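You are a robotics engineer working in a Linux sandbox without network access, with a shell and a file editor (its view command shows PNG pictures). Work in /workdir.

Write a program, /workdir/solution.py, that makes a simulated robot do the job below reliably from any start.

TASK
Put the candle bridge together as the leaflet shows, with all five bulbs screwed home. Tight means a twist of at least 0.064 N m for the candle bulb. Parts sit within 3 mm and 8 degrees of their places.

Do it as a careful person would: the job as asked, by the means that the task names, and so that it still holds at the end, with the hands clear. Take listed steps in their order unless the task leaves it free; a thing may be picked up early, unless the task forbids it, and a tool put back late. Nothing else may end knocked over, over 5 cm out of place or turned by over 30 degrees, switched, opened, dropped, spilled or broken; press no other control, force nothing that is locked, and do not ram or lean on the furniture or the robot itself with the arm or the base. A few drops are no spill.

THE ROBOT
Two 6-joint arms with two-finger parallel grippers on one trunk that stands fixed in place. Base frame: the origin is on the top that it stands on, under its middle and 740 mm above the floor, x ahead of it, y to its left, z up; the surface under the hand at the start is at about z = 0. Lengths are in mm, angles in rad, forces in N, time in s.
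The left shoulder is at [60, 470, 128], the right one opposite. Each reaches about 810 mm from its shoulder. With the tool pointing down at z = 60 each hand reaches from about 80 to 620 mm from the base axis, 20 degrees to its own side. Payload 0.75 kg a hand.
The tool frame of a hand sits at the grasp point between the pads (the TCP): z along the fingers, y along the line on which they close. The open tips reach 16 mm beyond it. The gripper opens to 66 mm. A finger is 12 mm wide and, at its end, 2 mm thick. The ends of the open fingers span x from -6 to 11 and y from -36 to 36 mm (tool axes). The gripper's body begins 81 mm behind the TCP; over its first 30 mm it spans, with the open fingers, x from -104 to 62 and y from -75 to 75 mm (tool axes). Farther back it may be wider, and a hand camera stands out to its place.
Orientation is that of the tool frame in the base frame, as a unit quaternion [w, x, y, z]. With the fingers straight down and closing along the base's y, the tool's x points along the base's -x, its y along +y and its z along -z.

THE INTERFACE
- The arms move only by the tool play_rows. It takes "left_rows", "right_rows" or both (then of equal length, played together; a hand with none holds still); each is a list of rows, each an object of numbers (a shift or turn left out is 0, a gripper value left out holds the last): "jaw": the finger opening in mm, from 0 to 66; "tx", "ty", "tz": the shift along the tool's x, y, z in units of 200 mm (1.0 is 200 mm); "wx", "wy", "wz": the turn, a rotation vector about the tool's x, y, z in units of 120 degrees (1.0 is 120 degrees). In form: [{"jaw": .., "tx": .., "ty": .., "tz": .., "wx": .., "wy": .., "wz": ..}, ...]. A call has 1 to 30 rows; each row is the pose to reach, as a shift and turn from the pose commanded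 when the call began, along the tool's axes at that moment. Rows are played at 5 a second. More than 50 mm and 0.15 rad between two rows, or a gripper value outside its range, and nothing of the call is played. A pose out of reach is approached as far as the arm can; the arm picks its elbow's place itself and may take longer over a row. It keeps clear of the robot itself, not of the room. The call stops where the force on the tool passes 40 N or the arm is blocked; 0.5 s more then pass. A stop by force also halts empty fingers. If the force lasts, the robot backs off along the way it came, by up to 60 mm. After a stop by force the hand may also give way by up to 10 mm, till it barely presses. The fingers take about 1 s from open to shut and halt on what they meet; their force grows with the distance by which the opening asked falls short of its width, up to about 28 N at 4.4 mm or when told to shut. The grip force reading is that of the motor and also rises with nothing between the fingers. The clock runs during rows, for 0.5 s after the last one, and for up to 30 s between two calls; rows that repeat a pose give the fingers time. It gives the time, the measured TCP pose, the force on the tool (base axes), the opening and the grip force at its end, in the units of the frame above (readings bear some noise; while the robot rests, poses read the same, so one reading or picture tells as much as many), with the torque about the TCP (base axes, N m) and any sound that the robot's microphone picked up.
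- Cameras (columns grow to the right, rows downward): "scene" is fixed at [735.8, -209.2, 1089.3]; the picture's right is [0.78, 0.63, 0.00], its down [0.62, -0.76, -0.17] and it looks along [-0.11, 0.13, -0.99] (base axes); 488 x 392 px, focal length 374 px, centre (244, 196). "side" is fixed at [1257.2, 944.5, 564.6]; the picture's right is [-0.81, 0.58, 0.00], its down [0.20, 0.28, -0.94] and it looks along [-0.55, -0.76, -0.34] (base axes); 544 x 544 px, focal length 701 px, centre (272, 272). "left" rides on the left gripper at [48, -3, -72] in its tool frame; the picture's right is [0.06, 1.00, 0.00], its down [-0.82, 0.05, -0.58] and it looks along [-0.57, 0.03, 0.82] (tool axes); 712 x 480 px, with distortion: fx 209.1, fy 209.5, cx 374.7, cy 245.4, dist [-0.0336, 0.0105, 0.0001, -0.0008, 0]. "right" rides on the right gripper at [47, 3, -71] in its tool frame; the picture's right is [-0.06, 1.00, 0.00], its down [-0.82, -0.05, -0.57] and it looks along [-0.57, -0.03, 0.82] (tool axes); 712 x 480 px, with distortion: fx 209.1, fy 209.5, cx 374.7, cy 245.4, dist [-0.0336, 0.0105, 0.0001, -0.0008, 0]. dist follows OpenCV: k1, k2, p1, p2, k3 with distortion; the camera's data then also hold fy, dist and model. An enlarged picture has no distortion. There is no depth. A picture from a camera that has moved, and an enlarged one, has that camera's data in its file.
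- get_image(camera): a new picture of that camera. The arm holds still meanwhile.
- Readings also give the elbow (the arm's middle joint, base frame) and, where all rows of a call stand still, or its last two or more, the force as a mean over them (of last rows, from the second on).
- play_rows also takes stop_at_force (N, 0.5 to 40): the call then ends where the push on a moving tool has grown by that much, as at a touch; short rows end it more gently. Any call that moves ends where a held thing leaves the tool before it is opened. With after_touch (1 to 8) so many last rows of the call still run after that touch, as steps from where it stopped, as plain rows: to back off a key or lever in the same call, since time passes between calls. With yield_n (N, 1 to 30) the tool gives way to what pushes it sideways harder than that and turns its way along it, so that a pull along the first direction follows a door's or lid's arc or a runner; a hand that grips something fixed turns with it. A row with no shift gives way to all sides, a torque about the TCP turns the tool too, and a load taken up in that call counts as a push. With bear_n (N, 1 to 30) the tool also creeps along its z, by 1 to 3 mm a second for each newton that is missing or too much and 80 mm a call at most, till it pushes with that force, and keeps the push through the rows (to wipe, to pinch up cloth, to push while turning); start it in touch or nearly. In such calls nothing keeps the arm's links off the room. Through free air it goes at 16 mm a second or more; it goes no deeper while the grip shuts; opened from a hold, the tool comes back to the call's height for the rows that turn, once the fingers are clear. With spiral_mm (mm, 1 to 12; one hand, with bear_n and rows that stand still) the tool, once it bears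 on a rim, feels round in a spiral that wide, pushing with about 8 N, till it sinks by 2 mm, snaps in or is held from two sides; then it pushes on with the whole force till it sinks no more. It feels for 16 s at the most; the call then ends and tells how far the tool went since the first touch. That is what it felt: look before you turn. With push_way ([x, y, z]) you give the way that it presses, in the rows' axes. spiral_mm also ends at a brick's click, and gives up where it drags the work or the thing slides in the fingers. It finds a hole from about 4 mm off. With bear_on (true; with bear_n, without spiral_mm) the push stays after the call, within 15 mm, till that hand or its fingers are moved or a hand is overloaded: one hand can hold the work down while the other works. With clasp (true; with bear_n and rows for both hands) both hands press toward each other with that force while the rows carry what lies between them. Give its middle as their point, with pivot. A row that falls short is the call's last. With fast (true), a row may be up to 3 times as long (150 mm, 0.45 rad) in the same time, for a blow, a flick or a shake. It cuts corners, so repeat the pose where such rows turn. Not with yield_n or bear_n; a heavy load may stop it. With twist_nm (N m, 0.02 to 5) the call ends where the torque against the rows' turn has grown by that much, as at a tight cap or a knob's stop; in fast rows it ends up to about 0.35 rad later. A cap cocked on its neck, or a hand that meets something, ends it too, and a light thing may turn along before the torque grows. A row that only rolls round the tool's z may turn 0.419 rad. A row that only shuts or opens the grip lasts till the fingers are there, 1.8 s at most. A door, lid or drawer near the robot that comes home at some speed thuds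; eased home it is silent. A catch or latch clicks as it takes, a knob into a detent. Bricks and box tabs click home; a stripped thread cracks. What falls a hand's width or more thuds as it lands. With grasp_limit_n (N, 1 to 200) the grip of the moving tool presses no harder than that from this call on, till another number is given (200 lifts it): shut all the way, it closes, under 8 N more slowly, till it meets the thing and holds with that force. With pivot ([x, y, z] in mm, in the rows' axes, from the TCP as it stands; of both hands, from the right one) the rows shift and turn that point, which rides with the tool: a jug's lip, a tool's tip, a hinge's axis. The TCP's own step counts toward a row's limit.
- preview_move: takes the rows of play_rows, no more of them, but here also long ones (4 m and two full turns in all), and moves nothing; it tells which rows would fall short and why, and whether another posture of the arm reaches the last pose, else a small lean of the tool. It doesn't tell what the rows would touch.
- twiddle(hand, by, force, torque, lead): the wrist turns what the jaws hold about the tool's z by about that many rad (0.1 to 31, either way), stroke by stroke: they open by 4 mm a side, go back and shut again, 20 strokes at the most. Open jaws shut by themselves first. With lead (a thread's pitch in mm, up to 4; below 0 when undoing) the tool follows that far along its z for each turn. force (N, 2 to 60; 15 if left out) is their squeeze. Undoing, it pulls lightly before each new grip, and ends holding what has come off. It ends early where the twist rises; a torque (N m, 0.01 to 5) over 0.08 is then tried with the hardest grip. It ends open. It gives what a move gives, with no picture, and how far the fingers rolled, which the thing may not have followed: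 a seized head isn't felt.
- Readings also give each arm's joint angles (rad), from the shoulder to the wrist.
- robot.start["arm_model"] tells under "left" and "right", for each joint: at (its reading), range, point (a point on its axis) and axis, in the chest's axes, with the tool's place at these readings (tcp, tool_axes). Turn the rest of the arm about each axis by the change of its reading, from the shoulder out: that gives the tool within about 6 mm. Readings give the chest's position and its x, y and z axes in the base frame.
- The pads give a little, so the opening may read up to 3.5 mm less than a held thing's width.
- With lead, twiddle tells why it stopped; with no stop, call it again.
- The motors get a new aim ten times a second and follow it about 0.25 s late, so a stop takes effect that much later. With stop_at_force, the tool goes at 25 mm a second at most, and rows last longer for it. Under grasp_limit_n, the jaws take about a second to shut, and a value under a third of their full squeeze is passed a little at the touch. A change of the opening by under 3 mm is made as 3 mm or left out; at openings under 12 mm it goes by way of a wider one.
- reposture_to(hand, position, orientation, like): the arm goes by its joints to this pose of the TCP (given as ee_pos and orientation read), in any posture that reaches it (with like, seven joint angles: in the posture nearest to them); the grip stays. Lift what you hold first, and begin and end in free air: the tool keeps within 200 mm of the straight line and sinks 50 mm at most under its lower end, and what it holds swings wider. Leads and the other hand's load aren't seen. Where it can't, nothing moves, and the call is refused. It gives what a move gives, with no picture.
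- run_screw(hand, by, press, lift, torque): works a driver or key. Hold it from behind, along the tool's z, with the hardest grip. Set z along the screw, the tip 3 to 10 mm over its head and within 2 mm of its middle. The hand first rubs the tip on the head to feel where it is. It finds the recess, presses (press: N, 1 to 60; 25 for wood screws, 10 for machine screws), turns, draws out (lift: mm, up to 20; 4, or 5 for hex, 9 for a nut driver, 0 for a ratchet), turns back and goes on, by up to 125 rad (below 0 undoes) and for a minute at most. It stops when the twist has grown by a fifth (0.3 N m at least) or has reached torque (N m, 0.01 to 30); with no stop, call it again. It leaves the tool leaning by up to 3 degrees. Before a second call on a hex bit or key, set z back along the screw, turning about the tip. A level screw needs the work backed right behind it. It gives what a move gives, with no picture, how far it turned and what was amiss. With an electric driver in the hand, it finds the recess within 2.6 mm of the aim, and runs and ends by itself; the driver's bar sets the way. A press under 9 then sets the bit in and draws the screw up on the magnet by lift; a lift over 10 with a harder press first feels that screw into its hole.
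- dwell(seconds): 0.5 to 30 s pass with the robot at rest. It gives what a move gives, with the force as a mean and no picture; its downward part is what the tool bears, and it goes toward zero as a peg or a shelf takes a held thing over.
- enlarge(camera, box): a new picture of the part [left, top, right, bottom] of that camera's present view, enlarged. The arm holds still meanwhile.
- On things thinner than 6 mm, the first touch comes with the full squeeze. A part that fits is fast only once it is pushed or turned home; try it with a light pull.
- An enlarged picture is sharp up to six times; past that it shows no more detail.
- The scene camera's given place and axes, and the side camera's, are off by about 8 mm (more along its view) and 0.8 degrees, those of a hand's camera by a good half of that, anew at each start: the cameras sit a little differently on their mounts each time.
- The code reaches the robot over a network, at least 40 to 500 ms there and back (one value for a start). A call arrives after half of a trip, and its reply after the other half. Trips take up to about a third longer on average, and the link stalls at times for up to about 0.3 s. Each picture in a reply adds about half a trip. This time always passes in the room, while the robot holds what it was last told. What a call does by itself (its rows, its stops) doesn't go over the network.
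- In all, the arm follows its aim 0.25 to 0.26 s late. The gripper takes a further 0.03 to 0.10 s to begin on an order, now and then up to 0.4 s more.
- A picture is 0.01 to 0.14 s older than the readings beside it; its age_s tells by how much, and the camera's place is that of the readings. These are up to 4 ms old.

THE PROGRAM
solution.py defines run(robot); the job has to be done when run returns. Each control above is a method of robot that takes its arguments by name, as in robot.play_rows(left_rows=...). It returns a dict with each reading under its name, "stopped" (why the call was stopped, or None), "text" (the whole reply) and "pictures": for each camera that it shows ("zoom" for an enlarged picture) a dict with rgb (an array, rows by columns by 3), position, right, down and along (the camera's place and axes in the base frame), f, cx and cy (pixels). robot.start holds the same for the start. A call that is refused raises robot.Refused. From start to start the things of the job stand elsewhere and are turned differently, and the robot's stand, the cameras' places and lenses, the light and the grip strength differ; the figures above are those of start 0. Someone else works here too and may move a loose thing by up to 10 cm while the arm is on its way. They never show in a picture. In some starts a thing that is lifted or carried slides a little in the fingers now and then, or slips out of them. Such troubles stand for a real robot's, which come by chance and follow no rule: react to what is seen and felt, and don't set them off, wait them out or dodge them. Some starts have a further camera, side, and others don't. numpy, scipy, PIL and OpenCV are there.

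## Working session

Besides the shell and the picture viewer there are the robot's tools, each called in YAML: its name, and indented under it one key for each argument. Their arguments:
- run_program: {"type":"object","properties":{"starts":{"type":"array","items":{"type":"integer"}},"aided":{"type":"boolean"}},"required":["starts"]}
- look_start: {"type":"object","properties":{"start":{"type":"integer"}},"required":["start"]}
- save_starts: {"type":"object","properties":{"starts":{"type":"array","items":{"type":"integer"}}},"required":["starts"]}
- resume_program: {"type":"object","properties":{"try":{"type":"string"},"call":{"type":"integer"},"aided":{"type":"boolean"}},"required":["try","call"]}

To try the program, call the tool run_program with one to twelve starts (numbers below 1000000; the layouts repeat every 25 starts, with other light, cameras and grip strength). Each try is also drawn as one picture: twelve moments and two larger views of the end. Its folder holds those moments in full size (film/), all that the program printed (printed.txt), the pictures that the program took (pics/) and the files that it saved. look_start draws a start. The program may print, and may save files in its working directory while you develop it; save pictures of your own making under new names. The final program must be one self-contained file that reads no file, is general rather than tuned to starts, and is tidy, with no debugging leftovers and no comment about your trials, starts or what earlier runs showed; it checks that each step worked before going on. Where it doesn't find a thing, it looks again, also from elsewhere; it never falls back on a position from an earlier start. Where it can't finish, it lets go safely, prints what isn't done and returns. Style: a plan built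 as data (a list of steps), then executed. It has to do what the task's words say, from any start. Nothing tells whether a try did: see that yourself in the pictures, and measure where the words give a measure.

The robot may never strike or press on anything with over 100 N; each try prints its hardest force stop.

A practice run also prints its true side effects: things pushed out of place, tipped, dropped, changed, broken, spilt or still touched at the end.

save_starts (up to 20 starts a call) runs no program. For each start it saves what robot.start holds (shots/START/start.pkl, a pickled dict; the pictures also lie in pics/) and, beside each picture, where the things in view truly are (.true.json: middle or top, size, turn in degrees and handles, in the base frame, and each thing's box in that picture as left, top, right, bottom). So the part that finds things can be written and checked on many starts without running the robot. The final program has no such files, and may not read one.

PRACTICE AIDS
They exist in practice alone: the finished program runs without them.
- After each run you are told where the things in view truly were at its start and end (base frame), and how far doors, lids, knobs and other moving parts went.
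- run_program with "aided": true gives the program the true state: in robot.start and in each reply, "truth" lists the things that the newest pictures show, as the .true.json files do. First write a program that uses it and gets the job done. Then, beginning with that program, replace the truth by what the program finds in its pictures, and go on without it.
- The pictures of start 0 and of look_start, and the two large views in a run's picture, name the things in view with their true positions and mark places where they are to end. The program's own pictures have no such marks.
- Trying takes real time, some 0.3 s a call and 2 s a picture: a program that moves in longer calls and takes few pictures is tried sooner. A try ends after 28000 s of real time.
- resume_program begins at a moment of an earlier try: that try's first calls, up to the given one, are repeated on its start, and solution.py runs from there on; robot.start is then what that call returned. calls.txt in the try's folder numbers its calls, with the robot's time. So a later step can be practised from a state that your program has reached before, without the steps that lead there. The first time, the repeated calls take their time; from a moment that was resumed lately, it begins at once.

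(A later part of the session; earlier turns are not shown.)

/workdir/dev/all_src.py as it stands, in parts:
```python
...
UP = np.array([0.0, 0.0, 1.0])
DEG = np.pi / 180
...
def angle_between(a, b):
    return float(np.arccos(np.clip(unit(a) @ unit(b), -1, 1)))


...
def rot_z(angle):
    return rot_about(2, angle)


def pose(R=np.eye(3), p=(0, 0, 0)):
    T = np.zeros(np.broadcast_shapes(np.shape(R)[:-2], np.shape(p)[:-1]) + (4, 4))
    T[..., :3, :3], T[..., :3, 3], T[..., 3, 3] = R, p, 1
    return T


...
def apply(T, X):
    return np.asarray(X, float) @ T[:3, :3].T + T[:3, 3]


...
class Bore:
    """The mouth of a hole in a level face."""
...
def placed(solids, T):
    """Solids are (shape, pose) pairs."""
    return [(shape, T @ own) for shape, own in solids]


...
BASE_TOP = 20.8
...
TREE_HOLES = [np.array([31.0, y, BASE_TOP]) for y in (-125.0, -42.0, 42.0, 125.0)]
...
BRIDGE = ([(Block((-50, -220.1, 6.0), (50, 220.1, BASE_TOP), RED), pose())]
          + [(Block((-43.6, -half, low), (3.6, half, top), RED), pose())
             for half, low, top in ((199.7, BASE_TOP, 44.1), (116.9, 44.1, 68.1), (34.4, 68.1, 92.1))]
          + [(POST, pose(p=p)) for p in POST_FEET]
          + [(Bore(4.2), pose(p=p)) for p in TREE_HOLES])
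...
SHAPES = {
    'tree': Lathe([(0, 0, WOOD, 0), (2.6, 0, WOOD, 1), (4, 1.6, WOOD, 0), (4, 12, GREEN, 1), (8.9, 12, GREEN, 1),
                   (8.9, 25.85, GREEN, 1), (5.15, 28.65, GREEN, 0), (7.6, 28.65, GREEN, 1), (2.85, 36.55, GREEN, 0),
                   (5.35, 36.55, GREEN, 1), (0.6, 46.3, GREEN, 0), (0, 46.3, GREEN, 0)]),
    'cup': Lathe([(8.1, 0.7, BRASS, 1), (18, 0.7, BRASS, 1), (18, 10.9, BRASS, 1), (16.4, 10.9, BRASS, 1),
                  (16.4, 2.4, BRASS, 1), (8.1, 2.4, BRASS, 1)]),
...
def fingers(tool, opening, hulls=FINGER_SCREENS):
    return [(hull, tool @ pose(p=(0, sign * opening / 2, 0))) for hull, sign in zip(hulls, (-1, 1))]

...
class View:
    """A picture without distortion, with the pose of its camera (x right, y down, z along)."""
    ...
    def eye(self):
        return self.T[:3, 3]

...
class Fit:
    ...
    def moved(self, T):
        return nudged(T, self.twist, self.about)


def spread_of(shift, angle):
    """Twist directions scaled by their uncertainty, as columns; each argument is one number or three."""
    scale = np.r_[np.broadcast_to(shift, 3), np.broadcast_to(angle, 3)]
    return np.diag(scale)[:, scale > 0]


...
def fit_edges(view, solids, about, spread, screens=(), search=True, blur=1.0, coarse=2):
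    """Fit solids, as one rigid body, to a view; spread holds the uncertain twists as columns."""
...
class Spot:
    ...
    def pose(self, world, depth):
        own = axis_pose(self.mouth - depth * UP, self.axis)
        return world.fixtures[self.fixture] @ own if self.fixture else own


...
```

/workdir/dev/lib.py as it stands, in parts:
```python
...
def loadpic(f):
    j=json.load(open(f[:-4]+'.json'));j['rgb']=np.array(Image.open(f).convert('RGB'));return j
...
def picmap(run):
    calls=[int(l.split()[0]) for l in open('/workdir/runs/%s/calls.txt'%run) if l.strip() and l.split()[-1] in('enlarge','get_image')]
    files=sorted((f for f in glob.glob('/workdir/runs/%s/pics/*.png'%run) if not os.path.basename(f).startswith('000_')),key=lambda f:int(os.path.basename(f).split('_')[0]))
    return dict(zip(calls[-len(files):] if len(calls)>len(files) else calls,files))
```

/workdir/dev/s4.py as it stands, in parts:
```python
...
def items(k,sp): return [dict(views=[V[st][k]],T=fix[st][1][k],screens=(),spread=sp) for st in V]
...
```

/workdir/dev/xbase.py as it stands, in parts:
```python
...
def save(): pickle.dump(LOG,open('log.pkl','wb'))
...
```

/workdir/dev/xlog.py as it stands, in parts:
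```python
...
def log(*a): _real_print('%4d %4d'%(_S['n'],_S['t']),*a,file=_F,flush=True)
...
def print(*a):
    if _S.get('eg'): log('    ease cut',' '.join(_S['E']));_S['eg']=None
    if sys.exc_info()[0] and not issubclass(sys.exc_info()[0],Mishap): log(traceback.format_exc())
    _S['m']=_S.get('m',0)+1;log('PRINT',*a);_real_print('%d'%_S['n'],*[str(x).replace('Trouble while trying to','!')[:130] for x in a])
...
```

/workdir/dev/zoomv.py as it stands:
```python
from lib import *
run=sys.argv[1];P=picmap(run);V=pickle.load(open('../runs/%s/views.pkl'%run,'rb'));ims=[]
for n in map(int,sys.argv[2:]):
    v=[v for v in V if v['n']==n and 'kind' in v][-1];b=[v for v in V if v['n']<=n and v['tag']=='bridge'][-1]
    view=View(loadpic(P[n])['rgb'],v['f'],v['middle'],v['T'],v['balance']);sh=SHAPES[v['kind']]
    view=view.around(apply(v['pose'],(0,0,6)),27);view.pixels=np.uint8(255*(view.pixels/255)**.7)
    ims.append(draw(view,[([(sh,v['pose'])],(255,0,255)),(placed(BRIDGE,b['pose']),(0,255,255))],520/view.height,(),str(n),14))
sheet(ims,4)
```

View /workdir/m1.png

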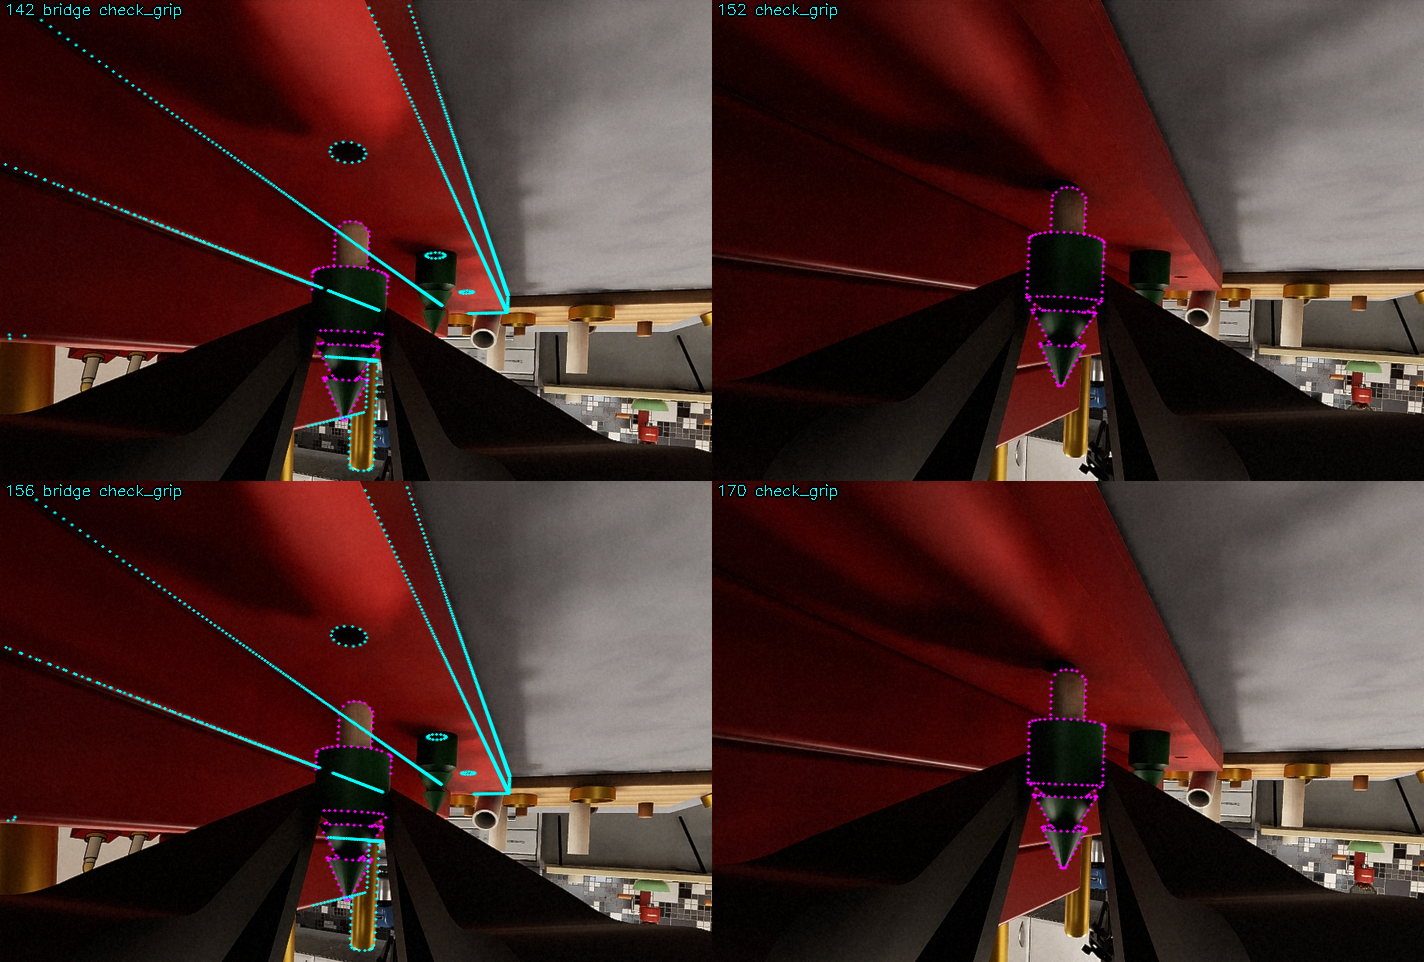

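```bash
cd /workdir/dev; python3 -c "
import json,glob
j=json.load(open(sorted(glob.glob('../shots/0/pics/*scene.true.json'))[0]))
j=j if isinstance(j,list) else j.get('things',j)
for t in j:
    if 'tree' in str(t.get('name')) or 'bulb' in str(t.get('name')): print(t)
"; cat > t1.py <<'E'
"""dataset of views with the tree's peg in its hole"""
from lib import *
import re
D=[]
for d in sorted(glob.glob('../runs/03[34]_start*')):
    run=d.split('/')[-1];P=picmap(run);V=pickle.load(open(d+'/views.pkl','rb'));cur=None
    for l in open(d+'/log.txt'):
        w=l.split()
        if len(w)<3: continue
        if w[2]=='TAKE': side=w[3]
        if w[2]=='INSERT':
            m=re.search(r'INSERT tree bridge\[ *31 +(-?\d+)\] (\S+)',l);cur=m and (int(m.group(1)),m.group(2));ns=[]
        elif cur and w[2]=='check_grip': ns.append(int(w[0]))
        elif cur and w[2]=='let':
            n=ns[-1];v=[v for v in V if v['n']==n and v['tag']=='check_grip'][-1];b=[x for x in V if x['n']<n and x['tag']=='bridge'][-1]
            v0=[x for x in V if x['n']==b['n'] and x['tag']=='check_grip']
            view=View(loadpic(P[n])['rgb'],v['f'],v['middle'],v['T'],v['balance'])
            hole=np.array([31.,cur[0],BASE_TOP]);B=b['pose'];scr=fingers(v['tool'],v['opening'])+[(SHAPES['tree'],v['pose'])]
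            for search in (True,False):
                f=fit_edges(view,placed(BRIDGE,B),apply(B,hole),spread_of((1.5,1.5,1),(.004,.004,.006)),scr,search);B=f.moved(B)
            D.append(dict(run=run,n=n,side=side,grip=cur[1],hole=hole,B=B,v=v,pic=P[n],found=f.found,B0=b['pose'],before=(P[b['n']],v0[-1]) if v0 else None));cur=None
pickle.dump(D,open('t1.pkl','wb'))
for e in D:
    v=e['v'];m=apply(e['B'],e['hole']);R=rot_z(np.arctan2(*(m-v['T'][:3,3])[1::-1]));T=v['pose']
    ax=R.T@T[:3,2];err=R.T@(T[:3,3]-m);err0=R.T@(T[:3,3]-apply(e['B0'],e['hole']))
    print(e['run'][9:],e['n'],e['side'][0],e['grip'],'view%d'%(angle_between(v['T'][:3,3]-m,UP)/DEG),'foot',err,err0[0].round(1),'lean',np.degrees(ax[:2]).round(1),'f%.2f'%e['found'])
E
python3 t1.py
```

```text
{'name': 'wooden tree', 'centre': [582.0, 207.0, 24.0], 'size': [18.0, 18.0, 47.0], 'yaw': 65.0, 'tilt': 0, 'foot_top_z': [0.0, 47.0], 'box': [286, 109, 293, 117]}
{'name': 'wooden tree', 'centre': [561.0, 294.0, 32.0], 'size': [18.0, 18.0, 47.0], 'yaw': 88.0, 'tilt': 0, 'foot_top_z': [8.0, 55.0], 'box': [299, 82, 306, 90]}
{'name': 'wooden tree', 'centre': [532.0, 209.0, 9.0], 'size': [18.0, 18.0, 47.0], 'yaw': -2.0, 'tilt': 90, 'foot_top_z': [-2.0, 20.0], 'box': [272, 98, 282, 109]}
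{'name': 'wooden tree', 'centre': [601.0, 244.0, 24.0], 'size': [18.0, 18.0, 47.0], 'yaw': -101.0, 'tilt': 0, 'foot_top_z': [0.0, 47.0], 'box': [299, 104, 306, 111]}
{'name': 'candle bulb', 'centre': [642.0, 209.0, 9.0], 'size': [18.0, 18.0, 56.0], 'yaw': 1.0, 'tilt': 90, 'foot_top_z': [-2.0, 20.0], 'box': [299, 118, 312, 133]}
116 141 r h25/45 view62 foot [ 0.14 -0.28 -4.28] 0.3 lean [-1.1 -0.2] f0.66
116 194 l h24/55 view73 foot [ 1.18 -0.65 -4.49] -0.1 lean [-0.9  0.1] f0.82
116 270 r h23/44 view64 foot [-0.56  0.4  -6.09] -0.0 lean [-0.6 -0.5] f0.66
116 306 l h19/0 view24 foot [-0.29 -0.2  -6.57] -0.3 lean [0.6 0.1] f0.69
121 116 r h18/45 view67 foot [ 2.15  0.37 -6.22] -0.5 lean [1.4 0.7] f0.67
121 185 l h21/46 view70 foot [-1.95 -0.76 -5.15] -0.7 lean [0.1 0.4] f0.73
121 260 r h20/35 view58 foot [-0.59  0.79 -5.63] -0.7 lean [0.2 0.4] f0.71
121 350 l h21/55 view75 foot [-0.74  0.14 -4.43] -0.6 lean [0.5 0.1] f0.68
220 145 r h21/43 view60 foot [-0.58  0.54 -4.19] 0.0 lean [-0.4  0.3] f0.72
220 245 l h20/55 view72 foot [-0.68 -0.09 -5.1 ] -0.5 lean [-0.3 -0.1] f0.79
220 326 r h18/44 view64 foot [ 0.72  0.32 -5.99] -0.4 lean [-0.   0.2] f0.74
220 363 l h19/0 view22 foot [-0.19 -0.45 -7.92] -0.5 lean [ 2.  -0.1] f0.67
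222 78 l h25/55 view75 foot [ 1.88  0.4  -7.53] 1.3 lean [-0.7  0.7] f0.81
222 145 l h26/54 view74 foot [ 1.71 -0.35 -7.86] 0.3 lean [-1.8  0.1] f0.78
222 224 r h19/44 view64 foot [ 0.71  0.09 -6.64] -0.4 lean [-0.9 -0.5] f0.74
222 296 l h20/35 view58 foot [ 0.2   0.08 -7.2 ] -0.5 lean [-0.1  0.7] f0.74
200 136 r h21/44 view63 foot [-0.75  0.8  -5.6 ] -0.4 lean [0.5 0. ] f0.64
200 207 l h22/43 view63 foot [-0.57 -0.02 -4.55] -0.7 lean [-0.6 -0.1] f0.75
200 299 r h21/45 view66 foot [-0.18  0.34 -7.83] -0.5 lean [-0.8 -0.9] f0.75
200 378 l h19/36 view59 foot [ 0.64 -0.53 -5.73] -0.6 lean [-1.3 -0.5] f0.77
201 123 r h21/45 view66 foot [ 0.84 -0.04 -4.31] -0.1 lean [-0.7 -0.3] f0.70
201 178 l h26/55 view69 foot [-0.53 -0.8  -5.02] 0.0 lean [ 0.  -0.7] f0.81
201 250 r h21/45 view67 foot [-0.85 -0.4  -4.12] -0.4 lean [-0.1  0.1] f0.78
201 289 l h24/24 view42 foot [-0.45 -0.6  -5.98] -0.8 lean [ 2.2 -0.2] f0.74
202 120 r h19/45 view65 foot [-0.45 -0.01 -5.45] 0.3 lean [-0.6  0.1] f0.68
202 193 r h23/54 view72 foot [ 1.98  0.7  -4.81] 0.5 lean [-1.9  0.1] f0.74
202 272 r h19/22 view43 foot [-0.85  1.02 -3.12] -0.9 lean [-0.3  0.5] f0.81
202 344 l h23/34 view57 foot [-0.93 -0.44 -5.66] -1.3 lean [-0.6  0.2] f0.79
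204 151 r h21/0 view21 foot [-0.09  0.47 -5.98] -0.1 lean [ 0.4 -0.3] f0.77
204 231 l h25/55 view72 foot [ 0.21  0.02 -6.16] 0.7 lean [-1.7 -0.2] f0.82
204 308 r h20/24 view43 foot [ 0.1  -0.81 -7.16] -1.5 lean [0.4 0.6] f0.77
204 366 l h22/34 view50 foot [ 0.82  0.58 -6.19] -0.5 lean [1.1 0.7] f0.75
205 117 r h21/45 view65 foot [ 1.61  0.65 -4.7 ] 0.5 lean [-1.4 -0.8] f0.70
205 157 l h22/54 view73 foot [ 1.83 -0.5  -4.84] 0.6 lean [-1.1  0.4] f0.80
205 249 r h20/44 view66 foot [ 0.74  0.24 -6.34] 0.2 lean [ 0.3 -0.3] f0.72
205 305 l h25/68r-3 view84 foot [-1.74  0.57 -2.98] -1.2 lean [ 0.9 -0.1] f0.58
206 115 r h21/45 view61 foot [ 1.48  0.33 -6.74] 0.3 lean [-0.4 -0. ] f0.71
206 486 l h26/63 view83 foot [-3.36  1.32 -6.28] -3.8 lean [ 1.3 -0.3] f0.66
206 562 r h19/34 view51 foot [ 1.55 -0.27 -5.38] -0.4 lean [0.2 0.8] f0.70
206 717 l h20/-11 view16 foot [-0.76  0.32 -4.44] -0.1 lean [0.4 0.1] f0.77
207 123 r h20/44 view66 foot [-1.3   0.07 -4.4 ] -0.6 lean [0.9 0.4] f0.72
207 214 r h26/55 view73 foot [ 1.27 -0.27 -5.48] -0.1 lean [ 1. -0.] f0.73
207 300 r h22/23 view46 foot [-0.13  0.89 -6.74] -0.9 lean [-0.6  0.7] f0.81
207 370 l h26/45 view61 foot [-0.6  -0.51 -4.88] -0.8 lean [3.6 0.9] f0.70
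208 123 r h21/55 view75 foot [ 1.24  0.63 -4.6 ] 0.2 lean [-0.   0.7] f0.74
208 192 l h22/45 view67 foot [-1.4  -0.32 -3.34] -0.9 lean [-1.1  0.3] f0.72
208 270 r h21/45 view65 foot [ 0.01  0.87 -5.52] -0.2 lean [-0.6 -0.4] f0.74
208 310 l h20/0 view26 foot [-0.07 -0.02 -4.55] -0.3 lean [-0.5  0.1] f0.70
209 119 r h20/55 view76 foot [ 1.57  0.54 -6.97] -0.7 lean [0.3 0.3] f0.72
209 187 l h25/44 view61 foot [ 1.15  0.08 -5.17] 0.1 lean [-0.  -0.1] f0.73
209 262 r h18/45 view67 foot [-0.57 -0.06 -5.56] -0.5 lean [0.9 0.3] f0.68
209 319 l h20/55 view73 foot [ 1.98 -0.15 -8.19] 0.3 lean [-1.2 -0. ] f0.79
210 121 r h19/34 view52 foot [ 0.46  1.78 -8.55] -0.1 lean [0.4 0.6] f0.79
210 363 l h25/56 view84 foot [-4.68 -0.09 -7.06] -4.0 lean [3.  1.5] f0.62
210 439 r h19/34 view51 foot [-0.3   0.42 -6.05] -1.0 lean [-0.1  0.2] f0.82
210 486 l h20/0 view27 foot [-0.8   0.65 -7.35] -1.0 lean [-0.9 -0.1] f0.84
211 140 r h20/24 view41 foot [-0.65 -0.22 -3.14] -1.3 lean [-0.2  0.1] f0.76
211 180 l h26/53 view65 foot [ 0.33 -0.54 -3.74] -0.2 lean [-0.3  0.2] f0.77
211 281 r h19/24 view41 foot [ 0.45  0.11 -5.05] -0.7 lean [-0.3 -0.1] f0.80
211 353 l h19/66 view82 foot [-5.44  0.1  -4.39] -2.7 lean [ 0.8 -0.2] f0.64
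224 115 r h22/45 view65 foot [ 1.22  0.02 -3.29] -0.2 lean [-1.2 -0.1] f0.72
224 181 l h25/45 view61 foot [ 0.01 -0.55 -4.92] -0.7 lean [-0.7  0.2] f0.76
224 310 r h19/23 view46 foot [-0.9   0.81 -4.31] -1.1 lean [-0.3  0.2] f0.80
224 374 l h19/55 view73 foot [ 1.27 -0.56 -4.61] 0.3 lean [-1.2  0.1] f0.81
```

```bash
cd /workdir/dev; cat > t2.py <<'E'
from lib import *
D=pickle.load(open('t1.pkl','rb'))
def variant(dz=0,bores=True,r=4.2):
    return [s for s in BRIDGE if not isinstance(s[0],Bore)]+[(Bore(r),pose(p=p+dz*UP)) for p in TREE_HOLES if bores]
VAR={'now':variant(),'nobore':variant(bores=False),'dz.4':variant(.4),'dz.8':variant(.8)}
rows=[]
for e in D:
    pic,v=e['before'];view=View(loadpic(pic)['rgb'],v['f'],v['middle'],v['T'],v['balance'])
    scr=fingers(v['tool'],v['opening'])+[(SHAPES['tree'],v['pose'])];foot=e['v']['pose'][:3,3];o=[]
    m=apply(e['B0'],e['hole']);R=rot_z(np.arctan2(*(m-view.eye)[1::-1]));ang=angle_between(view.eye-m,UP)/DEG
    for name,S in VAR.items():
        B=e['B0']
        for search in (False,False,False):
            f=fit_edges(view,placed(S,B),apply(B,e['hole']),spread_of((3,3,2),(.004,.004,.006)),scr,search);B=f.moved(B)
        d=R.T@(apply(B,e['hole'])-foot);o.append(d[0])
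        if name=='nobore':
            b=(Bore(4.2),B@pose(p=e['hole']));sp=np.kron(np.eye(2),R)@spread_of((3,1,0),0)
            f=fit_edges(view,[b],b[1][:3,3],sp,scr,True);hd=(R.T@f.twist[:3])[0];dz=(apply(B,e['hole'])-m)[2]
    rows.append([ang,*o,hd,dz]);
rows=np.array(rows);rows=rows[np.argsort(rows[:,0])];np.save('t2.npy',rows)
print('angle',*VAR,'hole-vs-rest dz')
for lo,hi in((0,30),(30,45),(45,55),(55,62),(62,68),(68,90)):
    k=(rows[:,0]>lo)&(rows[:,0]<=hi);print(lo,hi,k.sum(),'mean',rows[k,1:].mean(0),'sd',rows[k,1:].std(0))
print(rows[-8:])
E
python3 t2.py
```

```text
angle now nobore dz.4 dz.8 hole-vs-rest dz
0 30 6 mean [ 0.45  0.42  0.43  0.39 -0.1   0.22] sd [0.36 0.32 0.37 0.3  0.2  0.36]
30 45 11 mean [ 0.81  0.69  0.68  0.57 -0.41  0.62] sd [0.37 0.26 0.44 0.59 0.35 0.41]
45 55 21 mean [ 0.22  0.13  0.01 -0.21 -0.23  0.3 ] sd [0.6  0.53 0.71 0.82 0.52 0.4 ]
55 62 16 mean [ 0.17  0.13 -0.19 -0.51 -0.39  0.25] sd [0.36 0.96 0.42 0.59 0.93 0.35]
62 68 8 mean [ 0.56  0.72  0.02 -0.52 -0.89  0.28] sd [1.64 1.21 1.68 1.91 1.06 0.25]
68 90 2 mean [ 2.36  2.26  1.98  1.7  -0.45  0.21] sd [1.51 1.82 1.14 0.72 0.4  0.19]
[[63.26 -0.51  0.7  -1.   -1.59 -2.4   0.62]
 [64.32 -0.19  1.09 -1.01 -1.34 -1.53  0.05]
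 [64.4   0.6   0.2   0.75  0.75 -1.31  0.65]
 [64.5  -1.19 -1.23 -2.06 -2.67 -0.02 -0.04]
 [65.3   3.72  2.37  2.53  1.88  1.36  0.04]
 [67.86  2.78  2.61  2.78  2.79 -1.25  0.45]
 [68.41  3.88  4.08  3.12  2.41 -0.05  0.02]
 [72.93  0.85  0.44  0.83  0.98 -0.85  0.41]]
```

```bash
cd /workdir/dev; W=260 ./L 034_start206 142 272 | grep -E "ease|bridge" | cut -c1-260; python3 zoomv.py 034_start206 152 170 184 200 214 228 244 259
```

```text
 142 231 bridge n899 f0.80 l0.69 [-1.3 -1. -0.3] [-0.1 -0. 0. ]
 151 241 ease 10.1/1.7/0/3 6.5/1.1/1/6 7.0/1.9/2/1 5.3/0.9/2/2 5.2/1.0/3/2 5.2/0.9/3/4 5.2/0.9/6/2 5.2/1.0/0/2 miss [ 0.5 -0.9 5.2] F [-2.0, 0.7, 0.9]
 156 245 bridge n894 f0.80 l0.67 [ 0.3 -0. -0.3] [-0.1 -0.2 -0. ]
 169 258 ease 17.0/0.8/0/8 15.9/0.6/1/7 15.2/0.4/0/4 13.4/0.6/2/1 12.4/1.0/1/0 11.5/1.1/1/1 4.8/1.2/0/7 4.6/1.2/2/10 4.2/1.0/3/2 4.3/0.4/5/11 4.2/0.5/5/13 6.2/1.6/0/10 miss [ 1.2 -1. 6.2] F [-9.4, 4.0, -0.2]
 174 261 bridge n923 f0.79 l0.74 [-0.1 -0. -0.1] [-0. -0.1 -0. ]
 183 271 ease 11.3/1.1/1/3 7.5/0.9/1/11 4.9/0.8/2/10 3.0/0.8/1/9 3.1/0.2/3/3 3.0/0.2/5/3 3.0/0.1/6/6 3.1/0.2/0/3 miss [-0.2 -0. 3.1] F [3.8, -0.9, 0.9]
 188 276 bridge n926 f0.78 l0.73 [-0.1 -0.6 -0.7] [-0.1 -0. -0. ]
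 199 288 ease 11.0/1.0/0/1 10.7/1.2/0/7 8.5/0.9/1/11 8.4/0.9/2/5 6.8/1.1/1/4 5.4/0.2/3/3 5.4/0.3/3/2 5.4/0.3/4/1 5.3/0.6/5/3 5.3/0.7/1/8 miss [ 0.2 -0.7 5.3] F [7.7, -3.8, 1.9]
 204 292 bridge n1093 f0.77 l0.69 [-0.2 -0.3 -0.5] [-0.1 -0. -0. ]
 215 304 ease 13.3/2.2/1/5 12.4/2.6/0/5 11.2/2.3/2/7 9.8/2.1/1/3 5.7/0.2/1/2 4.8/0.5/1/7 4.1/0.6/1/12 3.8/0.5/3/11 3.2/0.9/6/1 3.3/1.9/0/7 miss [-1.9 0.1 3.3] F [-7.1, 3.1, 0.0]
 220 308 bridge n1053 f0.76 l0.71 [ 0.1 -0.3 -0.6] [-0.2 -0.1 0.1]
 234 322 ease 14.3/1.7/0/8 15.2/2.9/1/0 13.1/2.2/1/8 11.7/1.6/1/8 10.4/0.8/1/3 9.3/1.1/0/0 6.2/1.5/1/2 5.2/1.4/2/11 5.2/1.4/3/6 5.2/1.2/3/11 5.1/1.2/3/1 5.0/1.3/5/8 5.1/0.9/1/1 miss [-0.1 -0.9 5.1] F [1.1, 0.3, 1.3]
 239 326 bridge n1075 f0.78 l0.72 [ 0.1 0.1 -0.4] [-0.1 -0. -0. ]
 253 341 ease 16.3/1.3/1/3 14.5/0.5/1/4 13.5/0.3/2/1 11.4/0.5/0/1 9.3/0.3/2/1 4.9/0.7/1/6 4.9/0.6/2/5 5.0/1.1/3/2 5.0/1.6/4/9 5.0/1.4/3/4 5.0/0.8/4/7 5.0/0.6/5/3 4.9/0.9/1/2 miss [ 0.8 -0.3 4.9] F [-2.6, 1.2, 1.1]
 258 345 bridge n1090 f0.77 l0.58 [ 0.3 -0.2 -0.1] [-0.1 -0.2 -0. ]
 268 356 ease 10.0/1.6/0/1 8.2/1.0/1/10 7.7/0.9/1/3 7.5/1.3/2/1 4.8/0.7/2/5 4.8/0.5/2/6 4.8/0.7/4/6 4.7/0.8/5/2 6.1/0.7/1/9 miss [ 0.3 -0.6 6.1] F [-8.1, 4.1, 1.5]Traceback (most recent call last):
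  File "/workdir/dev/zoomv.py", line 4, in <module>
    v=[v for v in V if v['n']==n and 'kind' in v][-1];b=[v for v in V if v['n']<=n and v['tag']=='bridge'][-1]
      ~~~~~~~~~~~~~~~~~~~~~~~~~~~~~~~~~~~~~~~~~~~^^^^
IndexError: list index out of range
```

```bash
cd /workdir/dev; python3 zoomv.py 034_start206 152 170 184 200 216 235 254 269
```

```text
(no output)
```

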